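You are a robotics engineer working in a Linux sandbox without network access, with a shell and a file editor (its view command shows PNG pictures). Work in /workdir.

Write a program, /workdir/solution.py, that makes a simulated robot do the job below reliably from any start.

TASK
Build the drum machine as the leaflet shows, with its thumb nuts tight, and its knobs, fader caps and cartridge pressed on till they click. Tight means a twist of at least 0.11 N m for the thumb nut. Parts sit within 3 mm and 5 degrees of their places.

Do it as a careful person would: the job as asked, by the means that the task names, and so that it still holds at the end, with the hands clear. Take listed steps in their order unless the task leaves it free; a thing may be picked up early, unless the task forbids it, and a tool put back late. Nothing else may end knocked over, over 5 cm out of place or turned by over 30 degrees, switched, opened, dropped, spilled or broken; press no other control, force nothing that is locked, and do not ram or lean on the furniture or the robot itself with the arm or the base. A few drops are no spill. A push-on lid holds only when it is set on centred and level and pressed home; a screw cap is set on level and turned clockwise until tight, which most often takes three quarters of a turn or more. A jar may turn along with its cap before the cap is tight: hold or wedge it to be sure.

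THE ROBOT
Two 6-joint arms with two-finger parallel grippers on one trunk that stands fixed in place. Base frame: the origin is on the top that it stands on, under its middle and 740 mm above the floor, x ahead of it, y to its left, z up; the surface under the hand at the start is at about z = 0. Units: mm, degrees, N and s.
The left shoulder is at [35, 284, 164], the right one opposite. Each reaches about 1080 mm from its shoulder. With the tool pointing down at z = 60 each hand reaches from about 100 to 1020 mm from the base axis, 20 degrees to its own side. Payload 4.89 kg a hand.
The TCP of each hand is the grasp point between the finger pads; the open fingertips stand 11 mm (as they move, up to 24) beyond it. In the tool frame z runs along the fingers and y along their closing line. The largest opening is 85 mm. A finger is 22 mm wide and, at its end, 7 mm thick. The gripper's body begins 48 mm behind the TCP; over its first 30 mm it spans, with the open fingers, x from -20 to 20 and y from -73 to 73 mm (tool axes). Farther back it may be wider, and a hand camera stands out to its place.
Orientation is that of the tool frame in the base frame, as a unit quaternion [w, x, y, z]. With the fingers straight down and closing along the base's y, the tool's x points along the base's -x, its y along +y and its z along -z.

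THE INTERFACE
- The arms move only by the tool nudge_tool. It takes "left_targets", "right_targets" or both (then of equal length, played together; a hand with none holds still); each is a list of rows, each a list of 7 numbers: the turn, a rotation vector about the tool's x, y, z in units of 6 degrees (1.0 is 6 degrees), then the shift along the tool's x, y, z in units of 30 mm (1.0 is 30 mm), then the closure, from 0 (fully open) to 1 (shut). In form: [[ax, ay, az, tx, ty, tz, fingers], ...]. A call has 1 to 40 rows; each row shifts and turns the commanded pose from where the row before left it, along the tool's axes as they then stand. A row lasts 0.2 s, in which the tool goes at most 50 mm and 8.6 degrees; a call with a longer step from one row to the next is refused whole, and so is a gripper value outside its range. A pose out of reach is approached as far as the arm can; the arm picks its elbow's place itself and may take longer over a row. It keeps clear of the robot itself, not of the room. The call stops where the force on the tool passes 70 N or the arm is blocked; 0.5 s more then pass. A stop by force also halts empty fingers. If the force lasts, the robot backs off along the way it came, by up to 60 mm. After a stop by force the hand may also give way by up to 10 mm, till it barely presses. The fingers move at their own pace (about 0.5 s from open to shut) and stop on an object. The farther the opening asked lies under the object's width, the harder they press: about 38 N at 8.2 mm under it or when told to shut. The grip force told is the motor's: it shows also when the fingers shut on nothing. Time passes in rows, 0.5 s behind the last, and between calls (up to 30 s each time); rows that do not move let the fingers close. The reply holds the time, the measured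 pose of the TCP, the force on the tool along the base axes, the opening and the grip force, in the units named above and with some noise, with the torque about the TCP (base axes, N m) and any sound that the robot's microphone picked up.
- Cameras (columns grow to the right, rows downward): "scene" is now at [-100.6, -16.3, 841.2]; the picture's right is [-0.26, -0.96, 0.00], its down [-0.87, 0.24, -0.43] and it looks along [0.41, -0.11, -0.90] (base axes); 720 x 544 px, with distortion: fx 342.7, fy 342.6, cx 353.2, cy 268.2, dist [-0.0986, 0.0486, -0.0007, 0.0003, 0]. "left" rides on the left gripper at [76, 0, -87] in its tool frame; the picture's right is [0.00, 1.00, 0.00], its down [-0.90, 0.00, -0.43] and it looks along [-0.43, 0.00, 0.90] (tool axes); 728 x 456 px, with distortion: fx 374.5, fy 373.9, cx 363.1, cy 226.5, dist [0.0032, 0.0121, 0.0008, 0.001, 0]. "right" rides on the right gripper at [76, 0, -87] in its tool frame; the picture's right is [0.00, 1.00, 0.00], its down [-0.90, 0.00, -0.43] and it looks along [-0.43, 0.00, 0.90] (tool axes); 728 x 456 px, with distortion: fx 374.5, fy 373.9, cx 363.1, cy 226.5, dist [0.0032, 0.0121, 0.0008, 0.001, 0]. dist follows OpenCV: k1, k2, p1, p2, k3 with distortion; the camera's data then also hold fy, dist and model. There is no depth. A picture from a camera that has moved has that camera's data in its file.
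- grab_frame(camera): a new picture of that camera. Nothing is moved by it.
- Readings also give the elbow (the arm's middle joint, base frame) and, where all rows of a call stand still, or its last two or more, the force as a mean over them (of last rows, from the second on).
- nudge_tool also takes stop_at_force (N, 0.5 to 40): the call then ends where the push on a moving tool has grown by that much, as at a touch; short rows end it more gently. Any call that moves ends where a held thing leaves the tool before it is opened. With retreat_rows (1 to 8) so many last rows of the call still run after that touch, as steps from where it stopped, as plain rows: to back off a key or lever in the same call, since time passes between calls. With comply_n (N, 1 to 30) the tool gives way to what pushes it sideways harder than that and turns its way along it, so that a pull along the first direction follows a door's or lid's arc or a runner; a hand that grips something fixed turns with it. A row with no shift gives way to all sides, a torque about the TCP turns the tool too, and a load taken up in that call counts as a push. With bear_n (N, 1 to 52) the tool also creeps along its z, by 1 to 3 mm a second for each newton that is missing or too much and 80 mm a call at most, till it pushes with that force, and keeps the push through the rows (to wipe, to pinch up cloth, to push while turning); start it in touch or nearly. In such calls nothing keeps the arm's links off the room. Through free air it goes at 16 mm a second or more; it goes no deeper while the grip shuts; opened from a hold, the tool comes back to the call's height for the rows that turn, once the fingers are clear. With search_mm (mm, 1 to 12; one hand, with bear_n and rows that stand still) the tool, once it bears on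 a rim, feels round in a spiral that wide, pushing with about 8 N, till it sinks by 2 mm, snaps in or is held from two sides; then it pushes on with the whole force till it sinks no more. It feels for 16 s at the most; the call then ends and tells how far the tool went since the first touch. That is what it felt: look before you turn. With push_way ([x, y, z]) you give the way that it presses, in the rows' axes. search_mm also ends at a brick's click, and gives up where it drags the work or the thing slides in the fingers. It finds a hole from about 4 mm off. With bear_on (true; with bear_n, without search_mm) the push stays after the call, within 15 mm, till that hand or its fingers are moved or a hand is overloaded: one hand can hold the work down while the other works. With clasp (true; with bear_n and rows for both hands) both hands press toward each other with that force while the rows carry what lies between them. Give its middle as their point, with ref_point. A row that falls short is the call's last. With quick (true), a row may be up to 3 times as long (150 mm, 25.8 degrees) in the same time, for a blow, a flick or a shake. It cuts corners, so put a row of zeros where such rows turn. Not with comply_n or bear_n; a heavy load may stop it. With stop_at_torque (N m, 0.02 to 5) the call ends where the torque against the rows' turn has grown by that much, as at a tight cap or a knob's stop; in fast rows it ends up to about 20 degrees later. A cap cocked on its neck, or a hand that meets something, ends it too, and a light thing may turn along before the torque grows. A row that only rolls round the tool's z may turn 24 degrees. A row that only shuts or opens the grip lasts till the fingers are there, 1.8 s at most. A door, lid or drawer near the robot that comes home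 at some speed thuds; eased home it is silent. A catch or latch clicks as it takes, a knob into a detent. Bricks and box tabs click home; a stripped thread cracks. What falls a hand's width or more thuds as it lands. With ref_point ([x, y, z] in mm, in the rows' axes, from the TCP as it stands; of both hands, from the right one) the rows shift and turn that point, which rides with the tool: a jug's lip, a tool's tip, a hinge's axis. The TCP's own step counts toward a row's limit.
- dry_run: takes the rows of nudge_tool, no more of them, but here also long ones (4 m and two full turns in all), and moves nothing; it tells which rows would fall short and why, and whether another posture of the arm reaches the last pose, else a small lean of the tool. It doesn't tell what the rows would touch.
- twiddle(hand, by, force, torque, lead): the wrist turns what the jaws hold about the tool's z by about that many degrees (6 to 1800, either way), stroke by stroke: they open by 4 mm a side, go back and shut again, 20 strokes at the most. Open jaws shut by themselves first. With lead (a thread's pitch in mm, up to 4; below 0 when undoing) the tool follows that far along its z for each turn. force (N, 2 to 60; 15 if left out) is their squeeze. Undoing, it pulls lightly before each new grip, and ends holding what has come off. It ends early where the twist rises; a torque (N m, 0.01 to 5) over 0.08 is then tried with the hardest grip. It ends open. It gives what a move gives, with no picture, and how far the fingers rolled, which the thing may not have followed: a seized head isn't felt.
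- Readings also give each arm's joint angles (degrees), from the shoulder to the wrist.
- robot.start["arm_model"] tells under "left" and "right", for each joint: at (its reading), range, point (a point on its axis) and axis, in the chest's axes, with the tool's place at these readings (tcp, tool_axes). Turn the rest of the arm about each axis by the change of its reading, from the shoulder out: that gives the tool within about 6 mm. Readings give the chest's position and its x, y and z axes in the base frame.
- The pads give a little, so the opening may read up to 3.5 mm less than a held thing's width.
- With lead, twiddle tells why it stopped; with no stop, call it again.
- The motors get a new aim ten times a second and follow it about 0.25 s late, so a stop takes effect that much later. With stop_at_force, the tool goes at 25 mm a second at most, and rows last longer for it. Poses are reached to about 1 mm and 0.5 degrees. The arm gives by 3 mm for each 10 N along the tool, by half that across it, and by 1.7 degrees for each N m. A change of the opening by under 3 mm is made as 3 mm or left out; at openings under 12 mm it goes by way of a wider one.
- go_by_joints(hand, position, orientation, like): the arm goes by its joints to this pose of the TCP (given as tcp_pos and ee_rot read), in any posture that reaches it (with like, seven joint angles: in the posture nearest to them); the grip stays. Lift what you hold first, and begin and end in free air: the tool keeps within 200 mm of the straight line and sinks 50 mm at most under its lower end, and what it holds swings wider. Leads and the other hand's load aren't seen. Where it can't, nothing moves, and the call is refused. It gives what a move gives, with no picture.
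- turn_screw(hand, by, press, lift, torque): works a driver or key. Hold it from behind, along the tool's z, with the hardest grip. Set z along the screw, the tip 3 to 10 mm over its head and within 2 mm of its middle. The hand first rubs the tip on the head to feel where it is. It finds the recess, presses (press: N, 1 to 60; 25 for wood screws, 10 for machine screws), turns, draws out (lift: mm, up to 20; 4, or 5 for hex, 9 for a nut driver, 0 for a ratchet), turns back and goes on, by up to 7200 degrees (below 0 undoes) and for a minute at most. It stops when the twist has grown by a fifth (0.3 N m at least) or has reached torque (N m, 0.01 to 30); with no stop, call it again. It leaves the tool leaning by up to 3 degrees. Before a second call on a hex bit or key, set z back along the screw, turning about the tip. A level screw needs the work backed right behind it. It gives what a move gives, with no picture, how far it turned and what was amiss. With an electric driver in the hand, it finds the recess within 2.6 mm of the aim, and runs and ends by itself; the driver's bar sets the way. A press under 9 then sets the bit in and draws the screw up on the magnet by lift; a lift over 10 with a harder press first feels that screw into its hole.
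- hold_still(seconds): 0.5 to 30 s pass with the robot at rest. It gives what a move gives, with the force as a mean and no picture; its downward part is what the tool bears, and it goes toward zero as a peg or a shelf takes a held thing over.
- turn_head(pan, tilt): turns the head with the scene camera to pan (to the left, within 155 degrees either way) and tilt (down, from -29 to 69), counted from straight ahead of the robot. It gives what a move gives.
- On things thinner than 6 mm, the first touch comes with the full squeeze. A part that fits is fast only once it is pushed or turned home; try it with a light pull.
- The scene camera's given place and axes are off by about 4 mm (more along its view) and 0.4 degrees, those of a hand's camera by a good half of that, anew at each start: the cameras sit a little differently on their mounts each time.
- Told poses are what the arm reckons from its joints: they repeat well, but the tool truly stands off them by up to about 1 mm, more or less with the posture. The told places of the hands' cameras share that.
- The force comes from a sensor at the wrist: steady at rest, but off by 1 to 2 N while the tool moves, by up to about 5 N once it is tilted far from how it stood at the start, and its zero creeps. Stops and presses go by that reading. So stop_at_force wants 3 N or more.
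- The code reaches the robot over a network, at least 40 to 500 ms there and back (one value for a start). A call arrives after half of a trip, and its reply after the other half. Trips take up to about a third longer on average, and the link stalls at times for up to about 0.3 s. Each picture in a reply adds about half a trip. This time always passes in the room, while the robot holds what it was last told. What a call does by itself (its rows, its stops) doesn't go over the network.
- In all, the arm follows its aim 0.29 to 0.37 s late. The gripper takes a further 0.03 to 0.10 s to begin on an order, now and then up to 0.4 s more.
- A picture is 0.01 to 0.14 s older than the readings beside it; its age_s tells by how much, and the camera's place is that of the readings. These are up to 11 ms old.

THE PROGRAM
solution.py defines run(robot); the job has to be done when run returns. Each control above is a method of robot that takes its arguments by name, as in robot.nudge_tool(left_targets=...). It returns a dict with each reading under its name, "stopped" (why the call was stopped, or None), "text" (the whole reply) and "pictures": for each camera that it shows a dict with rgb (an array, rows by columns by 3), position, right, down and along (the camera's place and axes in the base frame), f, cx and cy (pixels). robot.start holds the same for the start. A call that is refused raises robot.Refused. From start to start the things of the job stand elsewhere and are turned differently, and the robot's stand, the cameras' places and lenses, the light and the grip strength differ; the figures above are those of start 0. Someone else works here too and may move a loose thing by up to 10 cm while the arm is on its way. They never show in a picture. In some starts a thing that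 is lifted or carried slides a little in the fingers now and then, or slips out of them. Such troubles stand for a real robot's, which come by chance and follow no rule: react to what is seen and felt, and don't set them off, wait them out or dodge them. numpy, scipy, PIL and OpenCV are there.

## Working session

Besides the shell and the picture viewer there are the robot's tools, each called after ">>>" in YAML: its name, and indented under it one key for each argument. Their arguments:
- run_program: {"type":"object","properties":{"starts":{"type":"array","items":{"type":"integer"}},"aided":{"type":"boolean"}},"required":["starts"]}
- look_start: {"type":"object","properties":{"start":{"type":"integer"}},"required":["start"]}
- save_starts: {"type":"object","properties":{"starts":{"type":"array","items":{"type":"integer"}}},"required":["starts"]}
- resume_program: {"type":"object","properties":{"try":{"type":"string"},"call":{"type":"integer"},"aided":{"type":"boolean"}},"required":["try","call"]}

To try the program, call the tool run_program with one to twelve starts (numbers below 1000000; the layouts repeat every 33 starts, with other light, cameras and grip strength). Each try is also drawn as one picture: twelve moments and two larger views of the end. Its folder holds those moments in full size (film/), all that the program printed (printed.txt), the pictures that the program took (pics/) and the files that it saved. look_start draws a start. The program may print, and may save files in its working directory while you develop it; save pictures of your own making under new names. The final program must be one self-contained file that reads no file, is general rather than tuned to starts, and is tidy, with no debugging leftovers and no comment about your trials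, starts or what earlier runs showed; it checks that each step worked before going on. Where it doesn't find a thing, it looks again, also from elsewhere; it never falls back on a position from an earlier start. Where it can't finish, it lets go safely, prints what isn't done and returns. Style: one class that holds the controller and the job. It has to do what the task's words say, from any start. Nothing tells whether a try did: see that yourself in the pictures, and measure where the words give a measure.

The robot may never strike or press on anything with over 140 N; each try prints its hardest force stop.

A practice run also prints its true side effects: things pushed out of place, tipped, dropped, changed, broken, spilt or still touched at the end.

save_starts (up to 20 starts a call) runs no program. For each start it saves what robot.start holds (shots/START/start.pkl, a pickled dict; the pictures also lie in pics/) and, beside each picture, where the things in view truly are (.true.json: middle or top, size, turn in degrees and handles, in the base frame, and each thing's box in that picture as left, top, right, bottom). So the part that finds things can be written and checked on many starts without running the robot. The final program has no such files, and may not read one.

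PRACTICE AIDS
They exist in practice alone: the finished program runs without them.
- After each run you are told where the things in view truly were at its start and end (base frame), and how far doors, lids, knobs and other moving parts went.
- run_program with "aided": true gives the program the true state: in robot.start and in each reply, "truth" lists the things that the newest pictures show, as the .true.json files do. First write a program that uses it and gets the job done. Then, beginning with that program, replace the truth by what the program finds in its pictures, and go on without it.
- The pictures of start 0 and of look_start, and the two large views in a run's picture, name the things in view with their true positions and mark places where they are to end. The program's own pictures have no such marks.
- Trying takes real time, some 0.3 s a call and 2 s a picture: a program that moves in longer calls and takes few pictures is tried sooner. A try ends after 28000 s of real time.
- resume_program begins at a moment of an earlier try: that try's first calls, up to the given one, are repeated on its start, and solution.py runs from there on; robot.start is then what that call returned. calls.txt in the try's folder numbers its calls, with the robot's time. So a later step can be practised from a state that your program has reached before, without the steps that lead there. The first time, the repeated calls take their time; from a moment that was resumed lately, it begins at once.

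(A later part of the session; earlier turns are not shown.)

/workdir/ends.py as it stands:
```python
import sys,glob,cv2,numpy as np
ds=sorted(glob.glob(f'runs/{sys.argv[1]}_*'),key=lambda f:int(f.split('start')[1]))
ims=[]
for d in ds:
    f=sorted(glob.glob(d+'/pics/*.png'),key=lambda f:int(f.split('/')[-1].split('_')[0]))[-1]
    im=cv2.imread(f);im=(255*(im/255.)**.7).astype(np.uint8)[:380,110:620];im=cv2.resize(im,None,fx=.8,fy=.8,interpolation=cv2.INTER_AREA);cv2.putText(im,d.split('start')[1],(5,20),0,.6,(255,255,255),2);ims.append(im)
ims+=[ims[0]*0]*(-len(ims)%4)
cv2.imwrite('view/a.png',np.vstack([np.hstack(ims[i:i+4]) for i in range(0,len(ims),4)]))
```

>>> run_program:
  starts: [184,185,186,187,188,189,190,191,192,193,194,195]

```text
start 184: the program ran to its end; ended at 1650 s after 560 calls; force stops 0; side effects: none; picture: runs/055_start184/film.png
truly, at the start (base frame, mm): drum machine case middle [194.0, -162.0, 25.0], turned 8.0 degrees; red pad middle [318.0, 299.0, 15.0], turned 6.0 degrees; red pad middle [316.0, -2.0, 15.0], turned 7.0 degrees; yellow pad middle [392.0, 125.0, 15.0], turned 137.0 degrees; green pad middle [377.0, 245.0, 15.0], turned -132.0 degrees; green pad middle [470.0, -121.0, 15.0], turned 175.0 degrees; blue pad middle [571.0, 206.0, 15.0], turned 52.0 degrees; top panel middle [322.0, -427.0, 18.0], turned -12.0 degrees; thumb nut middle [434.0, 2.0, 8.0], turned 125.0 degrees; thumb nut middle [175.0, 168.0, 8.0], turned -127.0 degrees; thumb nut middle [288.0, 166.0, 8.0], turned -36.0 degrees; thumb nut middle [225.0, 306.0, 8.0], turned -19.0 degrees; red knob middle [417.0, -132.0, 9.0], turned 120.0 degrees; yellow knob middle [496.0, 101.0, 9.0], turned -130.0 degrees; green knob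 middle [325.0, 114.0, 9.0], turned 73.0 degrees; blue knob middle [37.0, 129.0, 9.0], turned -160.0 degrees
truly, at the end (base frame, mm): drum machine case middle [193.0, -164.0, 25.0], turned 8.0 degrees; red pad middle [104.0, -187.0, 29.0], turned -82.0 degrees; red pad middle [110.0, -230.0, 29.0], turned 8.0 degrees; yellow pad middle [147.0, -180.0, 29.0], turned 98.0 degrees; yellow pad middle [153.0, -224.0, 29.0], turned -172.0 degrees; green pad middle [196.0, -219.0, 29.0], turned -172.0 degrees; green pad middle [191.0, -175.0, 29.0], turned -173.0 degrees; blue pad middle [234.0, -169.0, 29.0], turned -172.0 degrees; blue pad middle [240.0, -213.0, 29.0], turned 97.0 degrees; top panel middle [194.0, -163.0, 52.0], turned 8.0 degrees; thumb nut middle [74.0, -250.0, 44.0], turned 43.0 degrees; thumb nut middle [331.0, -216.0, 44.0], turned 154.0 degrees; thumb nut middle [55.0, -111.0, 44.0], turned -67.0 degrees; thumb nut middle [313.0, -77.0, 44.0], turned -74.0 degrees; red knob middle [95.0, -126.0, 47.0], turned 73.0 degrees; yellow knob middle [139.0, -120.0, 47.0], turned 177.0 degrees
The drum machine is built.

start 185: the program ran to its end; ended at 1716 s after 540 calls; force stops 0; side effects: none; picture: runs/055_start185/film.png
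truly, at the start (base frame, mm): drum machine case middle [313.0, -200.0, 25.0], turned -90.0 degrees; red pad middle [349.0, 168.0, 15.0], turned -136.0 degrees; red pad middle [187.0, -91.0, 15.0], turned -11.0 degrees; yellow pad middle [235.0, 9.0, 15.0], turned -10.0 degrees; yellow pad middle [45.0, 204.0, 15.0], turned -84.0 degrees; green pad middle [605.0, 107.0, 15.0], turned 162.0 degrees; green pad middle [474.0, -219.0, 15.0], turned -138.0 degrees; blue pad middle [249.0, 124.0, 15.0], turned -52.0 degrees; blue pad middle [164.0, 64.0, 15.0], turned 39.0 degrees; top panel middle [262.0, -564.0, 18.0], turned 92.0 degrees; thumb nut middle [445.0, 92.0, 8.0], turned -57.0 degrees; thumb nut middle [520.0, 179.0, 8.0], turned 144.0 degrees; thumb nut middle [349.0, 38.0, 8.0], turned 24.0 degrees; thumb nut middle [189.0, 0.0, 8.0], turned -13.0 degrees; red knob middle [133.0, -37.0, 9.0], turned -25.0 degrees; yellow knob middle [140.0, -217.0, 9.0], turned -158.0 degrees
truly, at the end (base frame, mm): drum machine case middle [311.0, -199.0, 25.0], turned -89.0 degrees; red pad middle [255.0, -107.0, 29.0], turned -179.0 degrees; red pad middle [299.0, -107.0, 29.0], turned 1.0 degrees; yellow pad middle [300.0, -151.0, 29.0], turned 1.0 degrees; yellow pad middle [256.0, -151.0, 29.0], turned -89.0 degrees; green pad middle [256.0, -196.0, 29.0], turned 91.0 degrees; green pad middle [300.0, -196.0, 29.0], turned -89.0 degrees; blue pad middle [301.0, -240.0, 29.0], turned -90.0 degrees; blue pad middle [257.0, -240.0, 29.0], turned 1.0 degrees; top panel middle [312.0, -200.0, 52.0], turned -89.0 degrees; thumb nut middle [383.0, -328.0, 44.0], turned -130.0 degrees; thumb nut middle [380.0, -68.0, 44.0], turned 76.0 degrees; thumb nut middle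 [243.0, -330.0, 44.0], turned -35.0 degrees; thumb nut middle [240.0, -70.0, 44.0], turned -57.0 degrees; red knob middle [360.0, -107.0, 47.0], turned -9.0 degrees; yellow knob middle [361.0, -151.0, 47.0], turned -127.0 degrees
The drum machine is built.

start 186: the program ran to its end; ended at 1744 s after 535 calls; force stops 0; side effects: none; picture: runs/055_start186/film.png
truly, at the start (base frame, mm): drum machine case middle [316.0, -173.0, 25.0], turned -90.0 degrees; red pad middle [482.0, -148.0, 15.0], turned 122.0 degrees; red pad middle [288.0, 63.0, 15.0], turned -135.0 degrees; yellow pad middle [105.0, -165.0, 15.0], turned -175.0 degrees; yellow pad middle [276.0, 149.0, 15.0], turned -111.0 degrees; green pad middle [502.0, 140.0, 15.0], turned -11.0 degrees; green pad middle [418.0, 279.0, 15.0], turned 100.0 degrees; blue pad middle [139.0, 126.0, 15.0], turned -82.0 degrees; blue pad middle [351.0, 112.0, 15.0], turned -125.0 degrees; top panel middle [307.0, -515.0, 18.0], turned 87.0 degrees; thumb nut middle [455.0, -10.0, 8.0], turned -102.0 degrees; thumb nut middle [189.0, -89.0, 8.0], turned -112.0 degrees; thumb nut middle [50.0, 101.0, 8.0], turned -59.0 degrees; thumb nut middle [271.0, 282.0, 8.0], turned 49.0 degrees; red knob middle [477.0, 84.0, 9.0], turned -75.0 degrees; yellow knob middle [439.0, -90.0, 9.0], turned 12.0 degrees
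truly, at the end (base frame, mm): drum machine case middle [311.0, -173.0, 25.0], turned -89.0 degrees; red pad middle [255.0, -82.0, 29.0], turned -179.0 degrees; red pad middle [299.0, -81.0, 29.0], turned -179.0 degrees; yellow pad middle [256.0, -126.0, 29.0], turned -179.0 degrees; yellow pad middle [300.0, -125.0, 29.0], turned -179.0 degrees; green pad middle [300.0, -169.0, 29.0], turned -89.0 degrees; green pad middle [256.0, -170.0, 29.0], turned 91.0 degrees; blue pad middle [300.0, -213.0, 29.0], turned -89.0 degrees; blue pad middle [257.0, -214.0, 29.0], turned -179.0 degrees; top panel middle [311.0, -173.0, 52.0], turned -89.0 degrees; thumb nut middle [379.0, -42.0, 44.0], turned -152.0 degrees; thumb nut middle [243.0, -304.0, 44.0], turned -153.0 degrees; thumb nut middle [383.0, -302.0, 44.0], turned -83.0 degrees; thumb nut middle [239.0, -44.0, 44.0], turned 8.0 degrees; red knob middle [360.0, -80.0, 47.0], turned -83.0 degrees; yellow knob middle [361.0, -124.0, 47.0], turned 2.0 degrees
The drum machine is built.

start 187: the program ran to its end; ended at 1726 s after 503 calls; force stops 0; side effects: none; picture: runs/055_start187/film.png
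truly, at the start (base frame, mm): drum machine case middle [318.0, -215.0, 25.0], turned -90.0 degrees; red pad middle [99.0, 234.0, 15.0], turned 149.0 degrees; red pad middle [139.0, -85.0, 15.0], turned 1.0 degrees; yellow pad middle [98.0, 139.0, 15.0], turned 67.0 degrees; yellow pad middle [423.0, 58.0, 15.0], turned 80.0 degrees; green pad middle [389.0, 222.0, 15.0], turned 23.0 degrees; green pad middle [327.0, 37.0, 15.0], turned -51.0 degrees; blue pad middle [575.0, 184.0, 15.0], turned -123.0 degrees; blue pad middle [304.0, 219.0, 15.0], turned 171.0 degrees; top panel middle [337.0, -585.0, 18.0], turned -42.0 degrees; thumb nut middle [495.0, -56.0, 8.0], turned -143.0 degrees; thumb nut middle [86.0, -89.0, 8.0], turned 81.0 degrees; thumb nut middle [414.0, -4.0, 8.0], turned 8.0 degrees; thumb nut middle [235.0, 176.0, 8.0], turned 48.0 degrees; red knob middle [435.0, -187.0, 9.0], turned 59.0 degrees; yellow knob middle [510.0, 167.0, 9.0], turned 48.0 degrees
truly, at the end (base frame, mm): drum machine case middle [316.0, -215.0, 25.0], turned -90.0 degrees; red pad middle [304.0, -123.0, 29.0], turned 90.0 degrees; red pad middle [261.0, -122.0, 29.0], turned 0.0 degrees; yellow pad middle [305.0, -167.0, 29.0], turned 0.0 degrees; yellow pad middle [261.0, -167.0, 29.0], turned 91.0 degrees; green pad middle [261.0, -211.0, 29.0], turned 0.0 degrees; green pad middle [305.0, -211.0, 29.0], turned -90.0 degrees; blue pad middle [261.0, -255.0, 29.0], turned -180.0 degrees; blue pad middle [305.0, -255.0, 29.0], turned -180.0 degrees; top panel middle [315.0, -215.0, 52.0], turned -90.0 degrees; thumb nut middle [246.0, -85.0, 44.0], turned 177.0 degrees; thumb nut middle [386.0, -344.0, 44.0], turned 57.0 degrees; thumb nut middle [246.0,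 -345.0, 44.0], turned -51.0 degrees; thumb nut middle [386.0, -84.0, 44.0], turned -14.0 degrees; red knob middle [366.0, -122.0, 47.0], turned 48.0 degrees; yellow knob middle [366.0, -166.0, 47.0], turned 23.0 degrees
The drum machine is built.

start 188: the program ran to its end; ended at 1560 s after 513 calls; force stops 0; side effects: none; picture: runs/055_start188/film.png
truly, at the start (base frame, mm): drum machine case middle [316.0, -265.0, 25.0], turned -94.0 degrees; red pad middle [125.0, -249.0, 15.0], turned -113.0 degrees; red pad middle [244.0, -67.0, 15.0], turned -58.0 degrees; yellow pad middle [220.0, 129.0, 15.0], turned 131.0 degrees; yellow pad middle [545.0, 115.0, 15.0], turned -156.0 degrees; green pad middle [274.0, 22.0, 15.0], turned -34.0 degrees; green pad middle [206.0, 58.0, 15.0], turned 163.0 degrees; blue pad middle [469.0, 40.0, 15.0], turned 0.0 degrees; blue pad middle [149.0, -137.0, 15.0], turned 33.0 degrees; top panel middle [266.0, -690.0, 18.0], turned -85.0 degrees; thumb nut middle [353.0, -54.0, 8.0], turned 110.0 degrees; thumb nut middle [381.0, -7.0, 8.0], turned -89.0 degrees; thumb nut middle [306.0, -29.0, 8.0], turned 122.0 degrees; thumb nut middle [417.0, -66.0, 8.0], turned 70.0 degrees; red knob middle [422.0, 58.0, 9.0], turned -21.0 degrees; yellow knob middle [478.0, -150.0, 9.0], turned 107.0 degrees
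truly, at the end (base frame, mm): drum machine case middle [313.0, -267.0, 25.0], turned -94.0 degrees; red pad middle [264.0, -172.0, 29.0], turned -94.0 degrees; red pad middle [308.0, -175.0, 29.0], turned -94.0 degrees; yellow pad middle [261.0, -215.0, 29.0], turned 86.0 degrees; yellow pad middle [305.0, -218.0, 29.0], turned 176.0 degrees; green pad middle [259.0, -259.0, 29.0], turned -94.0 degrees; green pad middle [303.0, -262.0, 29.0], turned 176.0 degrees; blue pad middle [299.0, -306.0, 29.0], turned -3.0 degrees; blue pad middle [256.0, -303.0, 29.0], turned -4.0 degrees; top panel middle [312.0, -266.0, 52.0], turned -94.0 degrees; thumb nut middle [391.0, -141.0, 44.0], turned 72.0 degrees; thumb nut middle [235.0, -392.0, 44.0], turned -153.0 degrees; thumb nut middle [375.0, -401.0, 44.0], turned 78.0 degrees; thumb nut middle [252.0, -132.0, 44.0], turned 28.0 degrees; red knob middle [369.0, -178.0, 47.0], turned -36.0 degrees; yellow knob middle [366.0, -222.0, 47.0], turned 93.0 degrees
The drum machine is built.

start 189: the program ran to its end; ended at 1641 s after 530 calls; force stops 0; side effects: none; picture: runs/055_start189/film.png
truly, at the start (base frame, mm): drum machine case middle [322.0, -125.0, 25.0], turned -89.0 degrees; red pad middle [275.0, 137.0, 15.0], turned 31.0 degrees; red pad middle [576.0, 179.0, 15.0], turned 108.0 degrees; yellow pad middle [153.0, -59.0, 15.0], turned 113.0 degrees; yellow pad middle [300.0, 275.0, 15.0], turned -63.0 degrees; green pad middle [235.0, 299.0, 15.0], turned -138.0 degrees; green pad middle [464.0, -19.0, 15.0], turned 176.0 degrees; blue pad middle [217.0, 136.0, 15.0], turned -111.0 degrees; blue pad middle [483.0, 282.0, 15.0], turned -18.0 degrees; top panel middle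 [336.0, -491.0, 18.0], turned -121.0 degrees; thumb nut middle [507.0, -158.0, 8.0], turned 161.0 degrees; thumb nut middle [376.0, 64.0, 8.0], turned 69.0 degrees; thumb nut middle [362.0, 206.0, 8.0], turned -171.0 degrees; thumb nut middle [206.0, 73.0, 8.0], turned 115.0 degrees; red knob middle [439.0, 155.0, 9.0], turned 155.0 degrees; yellow knob middle [108.0, 53.0, 9.0], turned -137.0 degrees
truly, at the end (base frame, mm): drum machine case middle [318.0, -126.0, 25.0], turned -90.0 degrees; red pad middle [307.0, -34.0, 29.0], turned 0.0 degrees; red pad middle [263.0, -35.0, 29.0], turned 90.0 degrees; yellow pad middle [263.0, -78.0, 29.0], turned 90.0 degrees; yellow pad middle [307.0, -78.0, 29.0], turned -90.0 degrees; green pad middle [308.0, -122.0, 29.0], turned -180.0 degrees; green pad middle [263.0, -122.0, 29.0], turned -180.0 degrees; blue pad middle [307.0, -166.0, 29.0], turned -180.0 degrees; blue pad middle [264.0, -167.0, 29.0], turned 0.0 degrees; top panel middle [317.0, -126.0, 52.0], turned -90.0 degrees; thumb nut middle [248.0, 4.0, 44.0], turned 154.0 degrees; thumb nut middle [389.0, -256.0, 44.0], turned 3.0 degrees; thumb nut middle [388.0, 4.0, 44.0], turned 145.0 degrees; thumb nut middle [249.0, -256.0, 44.0], turned 39.0 degrees; red knob middle [368.0, -34.0, 47.0], turned 144.0 degrees; yellow knob middle [368.0, -78.0, 47.0], turned -115.0 degrees
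The drum machine is built.

start 190: the program ran to its end; ended at 1544 s after 519 calls; force stops 0; side effects: none; picture: runs/055_start190/film.png
truly, at the start (base frame, mm): drum machine case middle [307.0, -220.0, 25.0], turned -85.0 degrees; red pad middle [398.0, 203.0, 15.0], turned 156.0 degrees; red pad middle [324.0, 155.0, 15.0], turned -180.0 degrees; yellow pad middle [114.0, -252.0, 15.0], turned 15.0 degrees; yellow pad middle [59.0, 98.0, 15.0], turned -162.0 degrees; green pad middle [80.0, 31.0, 15.0], turned -168.0 degrees; green pad middle [70.0, -85.0, 15.0], turned 100.0 degrees; blue pad middle [243.0, 164.0, 15.0], turned 71.0 degrees; blue pad middle [498.0, 10.0, 15.0], turned -80.0 degrees; top panel middle [328.0, -622.0, 18.0], turned 23.0 degrees; thumb nut middle [451.0, -94.0, 8.0], turned 2.0 degrees; thumb nut middle [392.0, 104.0, 8.0], turned 41.0 degrees; thumb nut middle [203.0, 42.0, 8.0], turned -107.0 degrees; thumb nut middle [432.0, 44.0, 8.0], turned -69.0 degrees; red knob middle [361.0, 11.0, 9.0], turned -22.0 degrees; yellow knob middle [131.0, -122.0, 9.0], turned 37.0 degrees
truly, at the end (base frame, mm): drum machine case middle [306.0, -220.0, 25.0], turned -85.0 degrees; red pad middle [243.0, -133.0, 29.0], turned 95.0 degrees; red pad middle [287.0, -129.0, 29.0], turned -175.0 degrees; yellow pad middle [247.0, -177.0, 29.0], turned 5.0 degrees; yellow pad middle [291.0, -173.0, 29.0], turned -175.0 degrees; green pad middle [251.0, -220.0, 29.0], turned 95.0 degrees; green pad middle [295.0, -217.0, 29.0], turned 95.0 degrees; blue pad middle [298.0, -261.0, 29.0], turned 5.0 degrees; blue pad middle [254.0, -265.0, 29.0], turned -85.0 degrees; top panel middle [305.0, -221.0,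 52.0], turned -85.0 degrees; thumb nut middle [247.0, -356.0, 44.0], turned -49.0 degrees; thumb nut middle [225.0, -97.0, 44.0], turned -21.0 degrees; thumb nut middle [364.0, -85.0, 44.0], turned -165.0 degrees; thumb nut middle [387.0, -344.0, 44.0], turned -124.0 degrees; red knob middle [348.0, -124.0, 47.0], turned -27.0 degrees; yellow knob middle [352.0, -168.0, 47.0], turned 51.0 degrees
The drum machine is built.

start 191: the program ran to its end; ended at 1767 s after 505 calls; force stops 0; side effects: none; picture: runs/055_start191/film.png
truly, at the start (base frame, mm): drum machine case middle [322.0, -200.0, 25.0], turned -91.0 degrees; red pad middle [489.0, -123.0, 15.0], turned 106.0 degrees; red pad middle [279.0, 165.0, 15.0], turned -86.0 degrees; yellow pad middle [200.0, -208.0, 15.0], turned 174.0 degrees; yellow pad middle [121.0, -207.0, 15.0], turned 171.0 degrees; green pad middle [444.0, 162.0, 15.0], turned 70.0 degrees; green pad middle [316.0, 52.0, 15.0], turned 59.0 degrees; blue pad middle [405.0, 78.0, 15.0], turned -135.0 degrees; blue pad middle [337.0, 211.0, 15.0], turned 171.0 degrees; top panel middle [290.0, -571.0, 18.0], turned 24.0 degrees; thumb nut middle [380.0, 1.0, 8.0], turned 84.0 degrees; thumb nut middle [387.0, 134.0, 8.0], turned 112.0 degrees; thumb nut middle [199.0, 112.0, 8.0], turned -168.0 degrees; thumb nut middle [137.0, -60.0, 8.0], turned -108.0 degrees; red knob middle [136.0, 0.0, 9.0], turned -48.0 degrees; yellow knob middle [570.0, 108.0, 9.0], turned -93.0 degrees
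truly, at the end (base frame, mm): drum machine case middle [320.0, -200.0, 25.0], turned -91.0 degrees; red pad middle [266.0, -107.0, 29.0], turned 89.0 degrees; red pad middle [310.0, -108.0, 29.0], turned -91.0 degrees; yellow pad middle [266.0, -151.0, 29.0], turned 180.0 degrees; yellow pad middle [310.0, -152.0, 29.0], turned 180.0 degrees; green pad middle [309.0, -195.0, 29.0], turned -1.0 degrees; green pad middle [265.0, -195.0, 29.0], turned 0.0 degrees; blue pad middle [309.0, -240.0, 29.0], turned 180.0 degrees; blue pad middle [264.0, -240.0, 29.0], turned 89.0 degrees; top panel middle [320.0, -200.0, 52.0], turned -90.0 degrees; thumb nut middle [249.0, -329.0, 44.0], turned 24.0 degrees; thumb nut middle [251.0, -69.0, 44.0], turned 51.0 degrees; thumb nut middle [391.0, -71.0, 44.0], turned 128.0 degrees; thumb nut middle [389.0, -331.0, 44.0], turned -130.0 degrees; red knob middle [371.0, -109.0, 47.0], turned -37.0 degrees; yellow knob middle [371.0, -153.0, 47.0], turned -122.0 degrees
The drum machine is built.

start 192: the program ran to its end; ended at 1617 s after 508 calls; force stops 0; side effects: none; picture: runs/055_start192/film.png
truly, at the start (base frame, mm): drum machine case middle [313.0, -100.0, 25.0], turned -90.0 degrees; red pad middle [557.0, 255.0, 15.0], turned 163.0 degrees; red pad middle [230.0, 192.0, 15.0], turned -61.0 degrees; yellow pad middle [189.0, -187.0, 15.0], turned -72.0 degrees; yellow pad middle [488.0, 248.0, 15.0], turned -7.0 degrees; green pad middle [57.0, 103.0, 15.0], turned -2.0 degrees; green pad middle [273.0, 260.0, 15.0], turned -15.0 degrees; blue pad middle [450.0, -35.0, 15.0], turned 176.0 degrees; blue pad middle [157.0, -36.0, 15.0], turned 100.0 degrees; top panel middle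 [304.0, -492.0, 18.0], turned -21.0 degrees; thumb nut middle [441.0, 108.0, 8.0], turned -113.0 degrees; thumb nut middle [477.0, -102.0, 8.0], turned 97.0 degrees; thumb nut middle [430.0, 259.0, 8.0], turned -27.0 degrees; red knob middle [190.0, 83.0, 9.0], turned 44.0 degrees; yellow knob middle [459.0, 326.0, 9.0], turned -109.0 degrees; green knob middle [148.0, 132.0, 9.0], turned 97.0 degrees
truly, at the end (base frame, mm): drum machine case middle [309.0, -102.0, 25.0], turned -90.0 degrees; red pad middle [255.0, -9.0, 29.0], turned 180.0 degrees; red pad middle [299.0, -10.0, 29.0], turned -90.0 degrees; yellow pad middle [254.0, -53.0, 29.0], turned -90.0 degrees; yellow pad middle [298.0, -54.0, 29.0], turned -1.0 degrees; green pad middle [254.0, -97.0, 29.0], turned 0.0 degrees; green pad middle [298.0, -98.0, 29.0], turned 0.0 degrees; blue pad middle [253.0, -141.0, 29.0], turned 180.0 degrees; blue pad middle [298.0, -141.0, 29.0], turned 89.0 degrees; top panel middle [308.0, -102.0, 52.0], turned -90.0 degrees; thumb nut middle [238.0, -231.0, 44.0], turned -174.0 degrees; thumb nut middle [378.0, -232.0, 44.0], turned 55.0 degrees; thumb nut middle [240.0, 29.0, 44.0], turned -53.0 degrees; thumb nut middle [380.0, 28.0, 44.0], turned -4.0 degrees; red knob middle [359.0, -10.0, 47.0], turned 13.0 degrees; yellow knob middle [359.0, -54.0, 47.0], turned -119.0 degrees
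The drum machine is built.

start 193: the program ran to its end; ended at 1694 s after 504 calls; force stops 0; side effects: none; picture: runs/055_start193/film.png
truly, at the start (base frame, mm): drum machine case middle [316.0, -143.0, 25.0], turned -87.0 degrees; red pad middle [372.0, 159.0, 15.0], turned -148.0 degrees; red pad middle [581.0, 225.0, 15.0], turned 142.0 degrees; yellow pad middle [599.0, 148.0, 15.0], turned 131.0 degrees; yellow pad middle [144.0, 225.0, 15.0], turned 17.0 degrees; green pad middle [71.0, -82.0, 15.0], turned -61.0 degrees; green pad middle [271.0, 63.0, 15.0], turned 145.0 degrees; blue pad middle [497.0, 183.0, 15.0], turned 103.0 degrees; blue pad middle [65.0, 171.0, 15.0], turned 159.0 degrees; top panel middle [348.0, -454.0, 18.0], turned 180.0 degrees; thumb nut middle [425.0, 258.0, 8.0], turned 176.0 degrees; thumb nut middle [184.0, -139.0, 8.0], turned -121.0 degrees; thumb nut middle [455.0, 61.0, 8.0], turned -47.0 degrees; thumb nut middle [352.0, 54.0, 8.0], turned -87.0 degrees; red knob middle [406.0, 90.0, 9.0], turned -19.0 degrees; yellow knob middle [77.0, 79.0, 9.0], turned 68.0 degrees
truly, at the end (base frame, mm): drum machine case middle [314.0, -143.0, 25.0], turned -87.0 degrees; red pad middle [299.0, -51.0, 29.0], turned -178.0 degrees; red pad middle [255.0, -53.0, 29.0], turned -177.0 degrees; yellow pad middle [257.0, -97.0, 29.0], turned 93.0 degrees; yellow pad middle [301.0, -95.0, 29.0], turned 2.0 degrees; green pad middle [302.0, -140.0, 29.0], turned -88.0 degrees; green pad middle [258.0, -141.0, 29.0], turned 92.0 degrees; blue pad middle [261.0, -185.0, 29.0], turned 92.0 degrees; blue pad middle [305.0, -184.0, 29.0], turned 92.0 degrees; top panel middle [313.0, -143.0,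 52.0], turned -88.0 degrees; thumb nut middle [250.0, -276.0, 44.0], turned 86.0 degrees; thumb nut middle [238.0, -16.0, 44.0], turned -119.0 degrees; thumb nut middle [389.0, -270.0, 44.0], turned -110.0 degrees; thumb nut middle [378.0, -10.0, 44.0], turned -128.0 degrees; red knob middle [360.0, -49.0, 47.0], turned -28.0 degrees; yellow knob middle [362.0, -93.0, 47.0], turned 78.0 degrees
The drum machine is built.

start 194: the program ran to its end; ended at 1672 s after 504 calls; force stops 0; side effects: none; picture: runs/055_start194/film.png
truly, at the start (base frame, mm): drum machine case middle [323.0, -212.0, 25.0], turned -94.0 degrees; red pad middle [540.0, 109.0, 15.0], turned 24.0 degrees; red pad middle [311.0, 93.0, 15.0], turned -70.0 degrees; yellow pad middle [402.0, -10.0, 15.0], turned 105.0 degrees; yellow pad middle [443.0, 177.0, 15.0], turned -36.0 degrees; green pad middle [97.0, 117.0, 15.0], turned -18.0 degrees; green pad middle [334.0, 30.0, 15.0], turned -21.0 degrees; blue pad middle [150.0, -185.0, 15.0], turned 152.0 degrees; blue pad middle [488.0, -66.0, 15.0], turned 120.0 degrees; top panel middle [399.0, -599.0, 18.0], turned -9.0 degrees; thumb nut middle [396.0, 123.0, 8.0], turned -45.0 degrees; thumb nut middle [241.0, 17.0, 8.0], turned -134.0 degrees; thumb nut middle [178.0, 88.0, 8.0], turned 43.0 degrees; thumb nut middle [270.0, 162.0, 8.0], turned -161.0 degrees; red knob middle [478.0, -164.0, 9.0], turned -134.0 degrees; yellow knob middle [538.0, 187.0, 9.0], turned 91.0 degrees
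truly, at the end (base frame, mm): drum machine case middle [322.0, -211.0, 25.0], turned -93.0 degrees; red pad middle [272.0, -116.0, 29.0], turned -4.0 degrees; red pad middle [316.0, -119.0, 29.0], turned -93.0 degrees; yellow pad middle [313.0, -163.0, 29.0], turned 87.0 degrees; yellow pad middle [270.0, -160.0, 29.0], turned -93.0 degrees; green pad middle [311.0, -206.0, 29.0], turned -93.0 degrees; green pad middle [268.0, -203.0, 29.0], turned -3.0 degrees; blue pad middle [264.0, -248.0, 29.0], turned 177.0 degrees; blue pad middle [309.0, -250.0, 29.0], turned 87.0 degrees; top panel middle [321.0, -211.0, 52.0], turned -93.0 degrees; thumb nut middle [384.0, -345.0, 44.0], turned -113.0 degrees; thumb nut middle [244.0, -336.0, 44.0], turned -180.0 degrees; thumb nut middle [399.0, -85.0, 44.0], turned -25.0 degrees; thumb nut middle [259.0, -77.0, 44.0], turned 135.0 degrees; red knob middle [377.0, -122.0, 47.0], turned -145.0 degrees; yellow knob middle [374.0, -166.0, 47.0], turned 58.0 degrees
The drum machine is built.

start 195: the program ran to its end; ended at 1946 s after 618 calls; force stops 0; side effects: none; picture: runs/055_start195/film.png
truly, at the start (base frame, mm): drum machine case middle [313.0, -300.0, 25.0], turned -90.0 degrees; red pad middle [333.0, -69.0, 15.0], turned -19.0 degrees; red pad middle [413.0, -78.0, 15.0], turned -118.0 degrees; yellow pad middle [27.0, -123.0, 15.0], turned -64.0 degrees; yellow pad middle [576.0, 82.0, 15.0], turned -123.0 degrees; green pad middle [456.0, -195.0, 15.0], turned -43.0 degrees; green pad middle [355.0, 10.0, 15.0], turned 136.0 degrees; blue pad middle [161.0, 138.0, 15.0], turned 88.0 degrees; blue pad middle [137.0, -281.0, 15.0], turned -11.0 degrees; top panel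 middle [378.0, -713.0, 18.0], turned -35.0 degrees; thumb nut middle [282.0, 60.0, 8.0], turned 140.0 degrees; thumb nut middle [149.0, -203.0, 8.0], turned -43.0 degrees; thumb nut middle [429.0, 11.0, 8.0], turned 105.0 degrees; thumb nut middle [377.0, 71.0, 8.0], turned 24.0 degrees; red knob middle [465.0, -134.0, 9.0], turned 3.0 degrees; yellow knob middle [167.0, -149.0, 9.0], turned -54.0 degrees
truly, at the end (base frame, mm): drum machine case middle [310.0, -300.0, 25.0], turned -90.0 degrees; red pad middle [299.0, -208.0, 29.0], turned 0.0 degrees; red pad middle [255.0, -207.0, 29.0], turned -90.0 degrees; yellow pad middle [255.0, -252.0, 29.0], turned -91.0 degrees; yellow pad middle [299.0, -252.0, 29.0], turned 180.0 degrees; green pad middle [255.0, -295.0, 29.0], turned -90.0 degrees; green pad middle [299.0, -296.0, 29.0], turned 90.0 degrees; blue pad middle [254.0, -339.0, 29.0], turned 90.0 degrees; blue pad middle [298.0, -340.0, 29.0], turned 0.0 degrees; top panel middle [309.0, -299.0, 52.0], turned -90.0 degrees; thumb nut middle [381.0, -171.0, 44.0], turned 57.0 degrees; thumb nut middle [241.0, -170.0, 44.0], turned -66.0 degrees; thumb nut middle [239.0, -430.0, 44.0], turned 52.0 degrees; thumb nut middle [379.0, -431.0, 44.0], turned -82.0 degrees; red knob middle [360.0, -208.0, 47.0], turned -15.0 degrees; yellow knob middle [360.0, -252.0, 47.0], turned -46.0 degrees
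The drum machine is built.
```

```bash
cd /workdir && python ends.py 055 && cp view/a.png view/b.png && for d in runs/055_start*; do echo "== $d $(ls $d/pics/*.png | wc -l)"; ls $d/pics/*.png | xargs -n1 basename | sed 's/.png//;s/_left/l/;s/_right/r/' | sort -n | tail -n +4 | tr '\n' ' '; echo; done
python - <<'E'
import glob,cv2,numpy as np
ims=[]
for d in sorted(glob.glob('runs/055_*')):
    im=cv2.imread(sorted(glob.glob(d+'/film/*.png'))[-1]);im=(255*(im/255.)**.7).astype(np.uint8)[20:300,190:500];im=cv2.resize(im,None,fx=1.3,fy=1.3,interpolation=cv2.INTER_CUBIC);cv2.putText(im,d[-3:],(5,20),0,.6,(255,255,255),2);ims.append(im)
cv2.imwrite('view/c.png',np.vstack([np.hstack(ims[i:i+4]) for i in range(0,12,4)]))
E
```

```text
== runs/055_start184 78
006r 009r 013r 017l 020l 024l 026l 029l 031l 037r 040r 042r 045r 049l 058l 075l 082l 095l 102l 121r 128r 145r 152r 170l 180l 195l 205r 210l 212l 214l 231r 234l 237l 239l 254r 258l 260l 262l 264l 270l 289r 295r 310r 312r 320r 323r 325r 328r 331r 338r 342r 345r 351r 371r 377r 397r 403r 424l 430l 450l 456l 472l 478l 491l 497l 513l 519l 532l 543l 549l 562l 573l 579l 595l 601l 
== runs/055_start185 71
006r 009r 013r 017l 020l 022l 025l 028l 030l 034r 037r 040r 042r 045r 053r 086l 089l 091l 094l 097l 104l 123l 130l 145l 152l 167r 175r 190r 197r 209r 216r 232r 239r 254r 260r 279l 281l 291l 293l 296l 300l 302l 308l 312l 314l 321l 344l 350l 370l 377l 400l 406l 426l 432l 449l 456l 469l 475l 489l 495l 510l 523l 529l 543r 557r 563r 579r 585r 
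== runs/055_start186 67
006r 009r 013r 017l 020l 023l 025l 028l 030l 036r 038r 041r 043r 046r 054r 071r 078r 096r 103r 122l 129l 143l 149l 166l 173l 194l 200l 218l 224l 239l 242l 253l 256l 259l 263l 265l 271l 275l 280l 286l 305l 311l 334l 341l 365r 373r 395r 401r 418r 425r 438r 444r 462r 468r 483r 495r 501r 521l 523l 537l 548l 555l 570l 576l 
== runs/055_start187 70
006r 009r 013r 017l 020l 023l 025l 028l 030l 035r 037r 040r 042r 048r 058r 060r 063r 065r 073r 091r 098r 114r 121r 138r 145r 161r 167r 183r 189r 205r 211r 228r 230r 238r 251r 253r 264r 267r 269r 271r 273r 280r 284r 286r 293r 317l 323l 343l 350l 367l 374l 392l 398l 415l 422l 435l 441l 458l 464l 476l 488l 494l 506l 517l 524l 539l 545l 
== runs/055_start188 66
006r 009r 013r 017l 020l 022l 025l 027l 030l 034r 037r 039r 042r 044r 052r 076l 084l 102l 109l 126l 133l 149l 155l 171l 177l 193l 199l 215l 221l 240r 242r 244r 256r 258r 260r 263r 265r 268r 272r 274r 281r 298l 307l 329l 336l 356l 362l 381l 387l 403l 410l 428l 434l 452l 458l 474l 486l 492l 507l 519l 525l 540l 546l 
== runs/055_start189 76
006r 009r 013r 017l 020l 022l 025l 028l 030l 035r 037r 040r 042r 046r 054r 072r 074r 081r 098r 105r 121r 128r 148r 154r 170r 177r 189r 196r 208r 214r 230r 232r 244r 246r 248r 251r 253r 258r 262r 265r 271r 291r 298r 319r 326r 347r 354r 374r 380r 397r 403r 406l 408l 410l 412l 425l 427l 429l 431l 433l 439l 456l 462l 474l 481l 497l 508l 514l 532r 543r 549r 565r 571r 
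== runs/055_start190 74
006r 009r 013r 017l 020l 022l 025l 027l 030l 036r 038r 041r 043r 046r 054r 072r 079r 094l 101l 116l 123l 141r 150r 166r 173r 186r 193r 206l 214l 230r 232r 244r 246r 249r 251r 253r 259r 264r 266r 272r 293l 301l 322l 328l 349l 356l 358l 360l 362l 370l 372l 374l 376l 378l 385l 406l 412l 428l 434l 451l 457l 469l 475l 492l 503l 509l 524r 536r 542r 558r 564r 
== runs/055_start191 66
006r 009r 013r 017l 020l 023l 025l 028l 030l 035r 037r 040r 042r 046r 054r 072r 080r 098l 105l 123l 129l 147l 149l 157l 172l 179l 194l 201l 214l 221l 234r 237r 245r 248r 250r 252r 254r 258r 262r 264r 271r 296l 303l 327l 333l 353l 360l 384l 390l 402l 410l 426l 432l 450r 456r 468r 480r 486r 501r 513r 519r 534r 540r 
== runs/055_start192 71
006r 009r 013r 017l 020l 022l 025l 027l 030l 036r 038r 041r 043r 049r 057r 075r 083r 102r 109r 122r 129r 143r 149r 167l 174l 191l 197l 212l 219l 233r 235r 238r 240r 243l 247r 249r 251r 263r 265r 267r 269r 272r 278r 282r 285r 292r 313r 319r 338r 344r 365r 372r 394r 400r 415r 421r 438r 444r 460r 467r 482r 493r 500r 513r 524r 530r 543r 549r 
== runs/055_start193 71
006r 009r 013r 017l 020l 023l 025l 028l 030l 035r 037r 040r 042r 045r 053r 067r 074r 098r 105r 119r 126r 139r 146r 159r 165r 181r 188r 200r 207r 220r 222r 234r 236r 238r 240r 243r 249r 251r 254r 259r 261r 267r 289l 297l 303l 329l 336l 353l 356r 358r 361l 368l 385l 391l 406l 413l 429l 435l 451l 457l 470l 483l 489l 506r 521r 527r 539r 545r 
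== runs/055_start194 65
006r 009r 013r 017l 020l 023l 025l 028l 030l 036r 038r 041r 043r 047r 055r 072r 079r 093r 100r 116r 123r 142r 149r 164r 171r 187r 193r 212l 218l 235r 237r 249r 251r 254r 256r 258r 264r 269r 271r 277r 298l 305l 331l 339l 360l 368l 390l 396l 411l 418l 434l 440l 453l 459l 471l 483l 490l 505l 517l 523l 538l 544l 
== runs/055_start195 92
006r 009r 013r 017l 020l 022l 025l 028l 030l 036r 038r 041r 043r 046r 048r 056r 073r 080r 097r 104r 120r 122r 129r 142r 149r 164l 172l 190l 196l 208l 215l 235r 239r 250r 253r 255r 257r 259r 263r 268r 270r 276r 281l 283l 285l 301r 304l 307l 309l 323r 327l 329l 331l 333l 343r 346l 348l 350l 352l 359l 379l 386l 409r 419r 438l 444l 463l 470r 473l 475l 477l 479l 485l 500l 506l 521l 528l 543l 549l 568r 580l 588l 604l 617l 621r 633l 640l 655l 661l 
```

View /workdir/view/b.png

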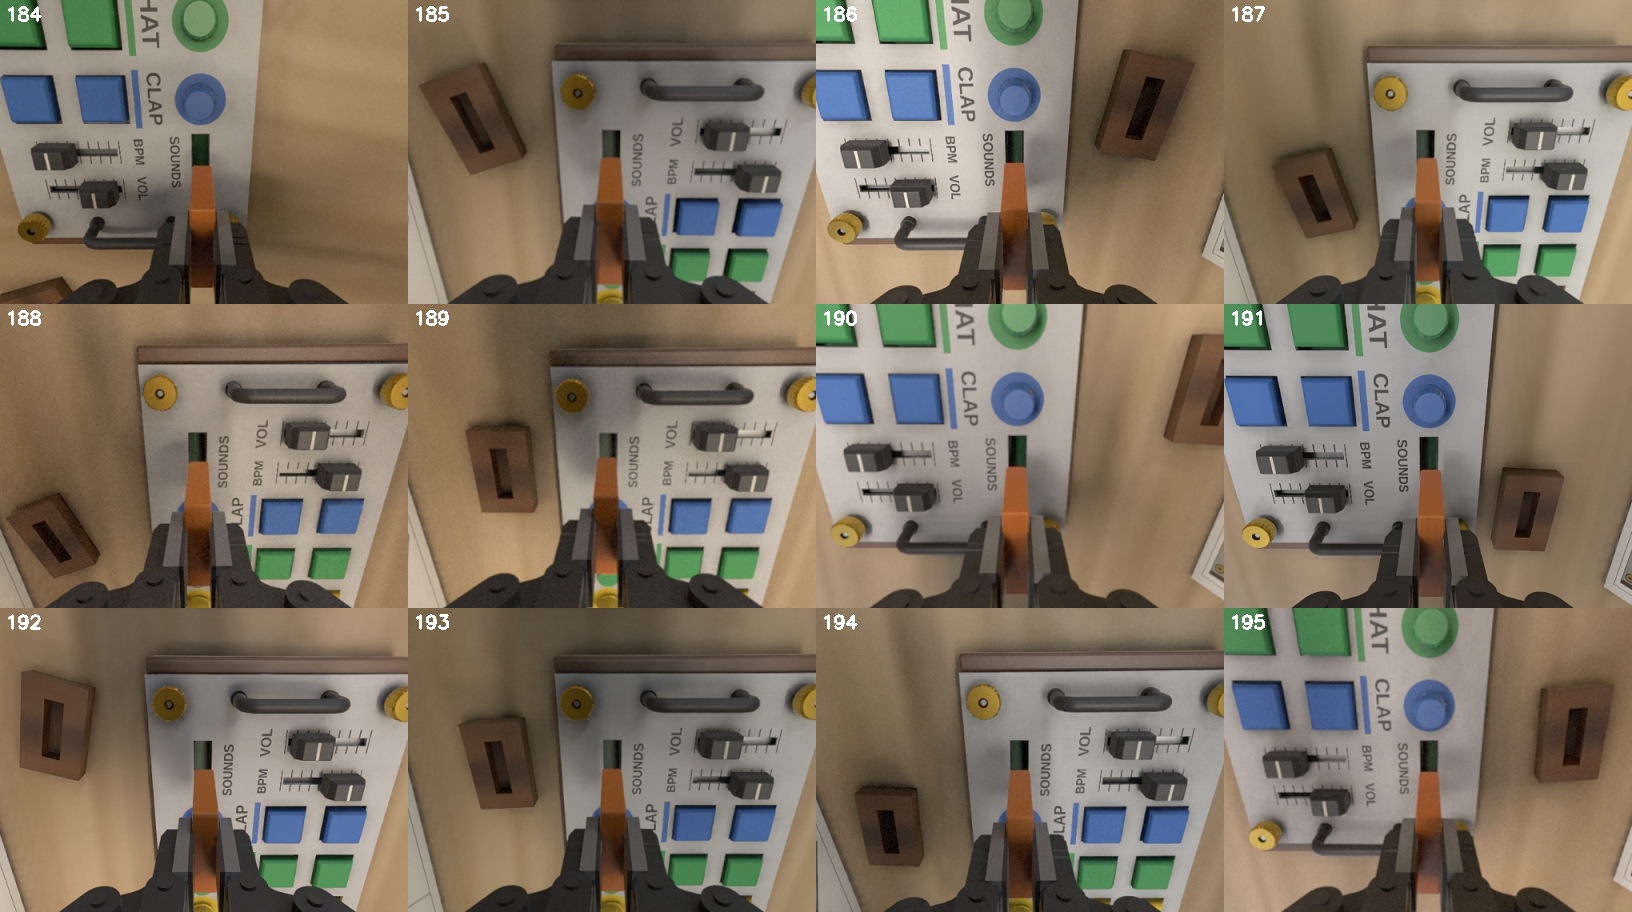

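View /workdir/view/c.png

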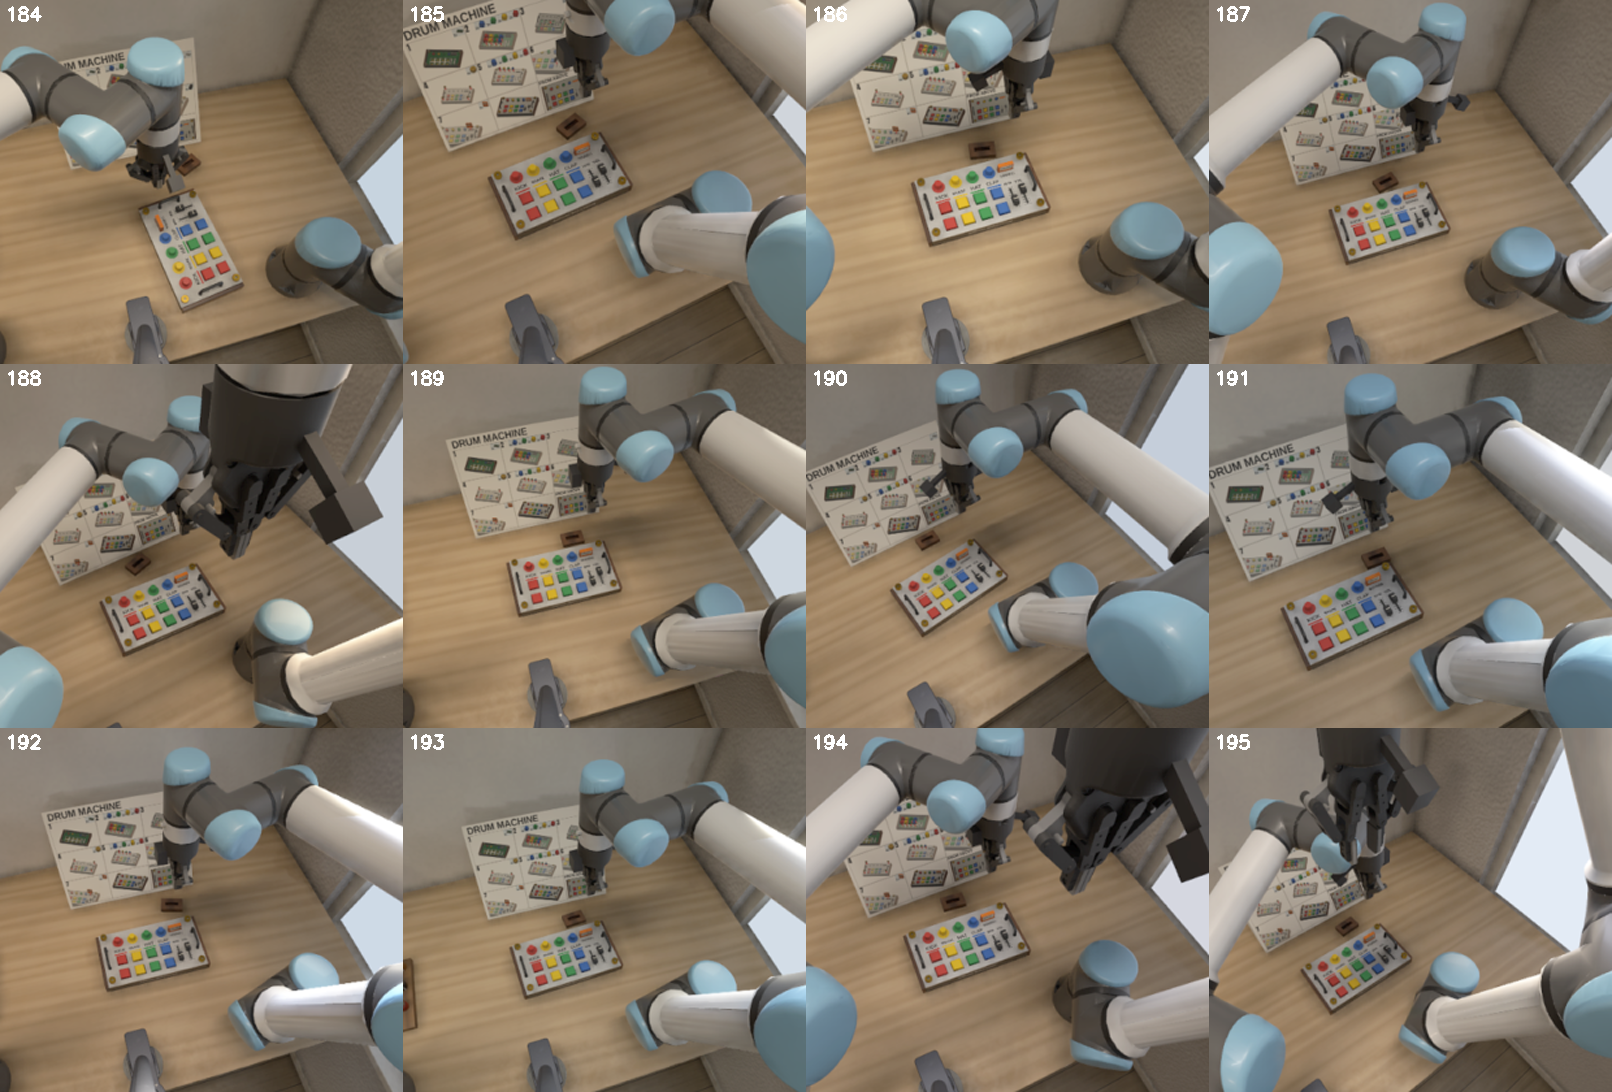

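```bash
cd /workdir; cmp solution.py final_055.py && echo same; wc -l solution.py; ls runs | grep '^055' ; ls runs/055_start184 ; cat runs/055_start184/printed.txt | head -50; ls runs/055_start184/pics | grep png | tr '\n' ' '
```

```text
same
1952 solution.py
055_start184
055_start185
055_start186
055_start187
055_start188
055_start189
055_start190
055_start191
055_start192
055_start193
055_start194
055_start195
calls.txt
film
film.png
pics
printed.txt
solution.py
The drum machine is built.
000_left.png 000_right.png 000_scene.png 006_right.png 009_right.png 013_right.png 017_left.png 020_left.png 024_left.png 026_left.png 029_left.png 031_left.png 037_right.png 040_right.png 042_right.png 045_right.png 049_left.png 058_left.png 075_left.png 082_left.png 095_left.png 102_left.png 121_right.png 128_right.png 145_right.png 152_right.png 170_left.png 180_left.png 195_left.png 205_right.png 210_left.png 212_left.png 214_left.png 231_right.png 234_left.png 237_left.png 239_left.png 254_right.png 258_left.png 260_left.png 262_left.png 264_left.png 270_left.png 289_right.png 295_right.png 310_right.png 312_right.png 320_right.png 323_right.png 325_right.png 328_right.png 331_right.png 338_right.png 342_right.png 345_right.png 351_right.png 371_right.png 377_right.png 397_right.png 403_right.png 424_left.png 430_left.png 450_left.png 456_left.png 472_left.png 478_left.png 491_left.png 497_left.png 513_left.png 519_left.png 532_left.png 543_left.png 549_left.png 562_left.png 573_left.png 579_left.png 595_left.png 601_left.png 
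```

```bash
cd /workdir; for s in 184 185 186 187 188 189 190 191 192 193 194 195; do echo "== $s: $(wc -l < runs/055_start$s/calls.txt) calls; printed: $(wc -c < runs/055_start$s/printed.txt) bytes"; cat runs/055_start$s/printed.txt | head -5; done; head -20 runs/055_start184/calls.txt
```

```text
== 184: 560 calls; printed: 27 bytes
The drum machine is built.
== 185: 540 calls; printed: 27 bytes
The drum machine is built.
== 186: 535 calls; printed: 27 bytes
The drum machine is built.
== 187: 503 calls; printed: 27 bytes
The drum machine is built.
== 188: 513 calls; printed: 27 bytes
The drum machine is built.
== 189: 530 calls; printed: 27 bytes
The drum machine is built.
== 190: 519 calls; printed: 27 bytes
The drum machine is built.
== 191: 505 calls; printed: 27 bytes
The drum machine is built.
== 192: 508 calls; printed: 27 bytes
The drum machine is built.
== 193: 504 calls; printed: 27 bytes
The drum machine is built.
== 194: 504 calls; printed: 27 bytes
The drum machine is built.
== 195: 618 calls; printed: 27 bytes
The drum machine is built.
1 1.9 s nudge_tool
2 3.6 s nudge_tool
3 6.5 s nudge_tool
4 8.2 s nudge_tool
5 8.2 s grab_frame
6 11.8 s nudge_tool
7 11.9 s grab_frame
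8 20.8 s nudge_tool
9 21.9 s nudge_tool
10 21.9 s grab_frame
11 28.3 s nudge_tool
12 31.2 s nudge_tool
13 31.3 s grab_frame
14 37.6 s nudge_tool
15 37.6 s grab_frame
16 41.8 s nudge_tool
17 45.5 s nudge_tool
18 45.6 s grab_frame
19 49.1 s nudge_tool
20 49.1 s grab_frame
```

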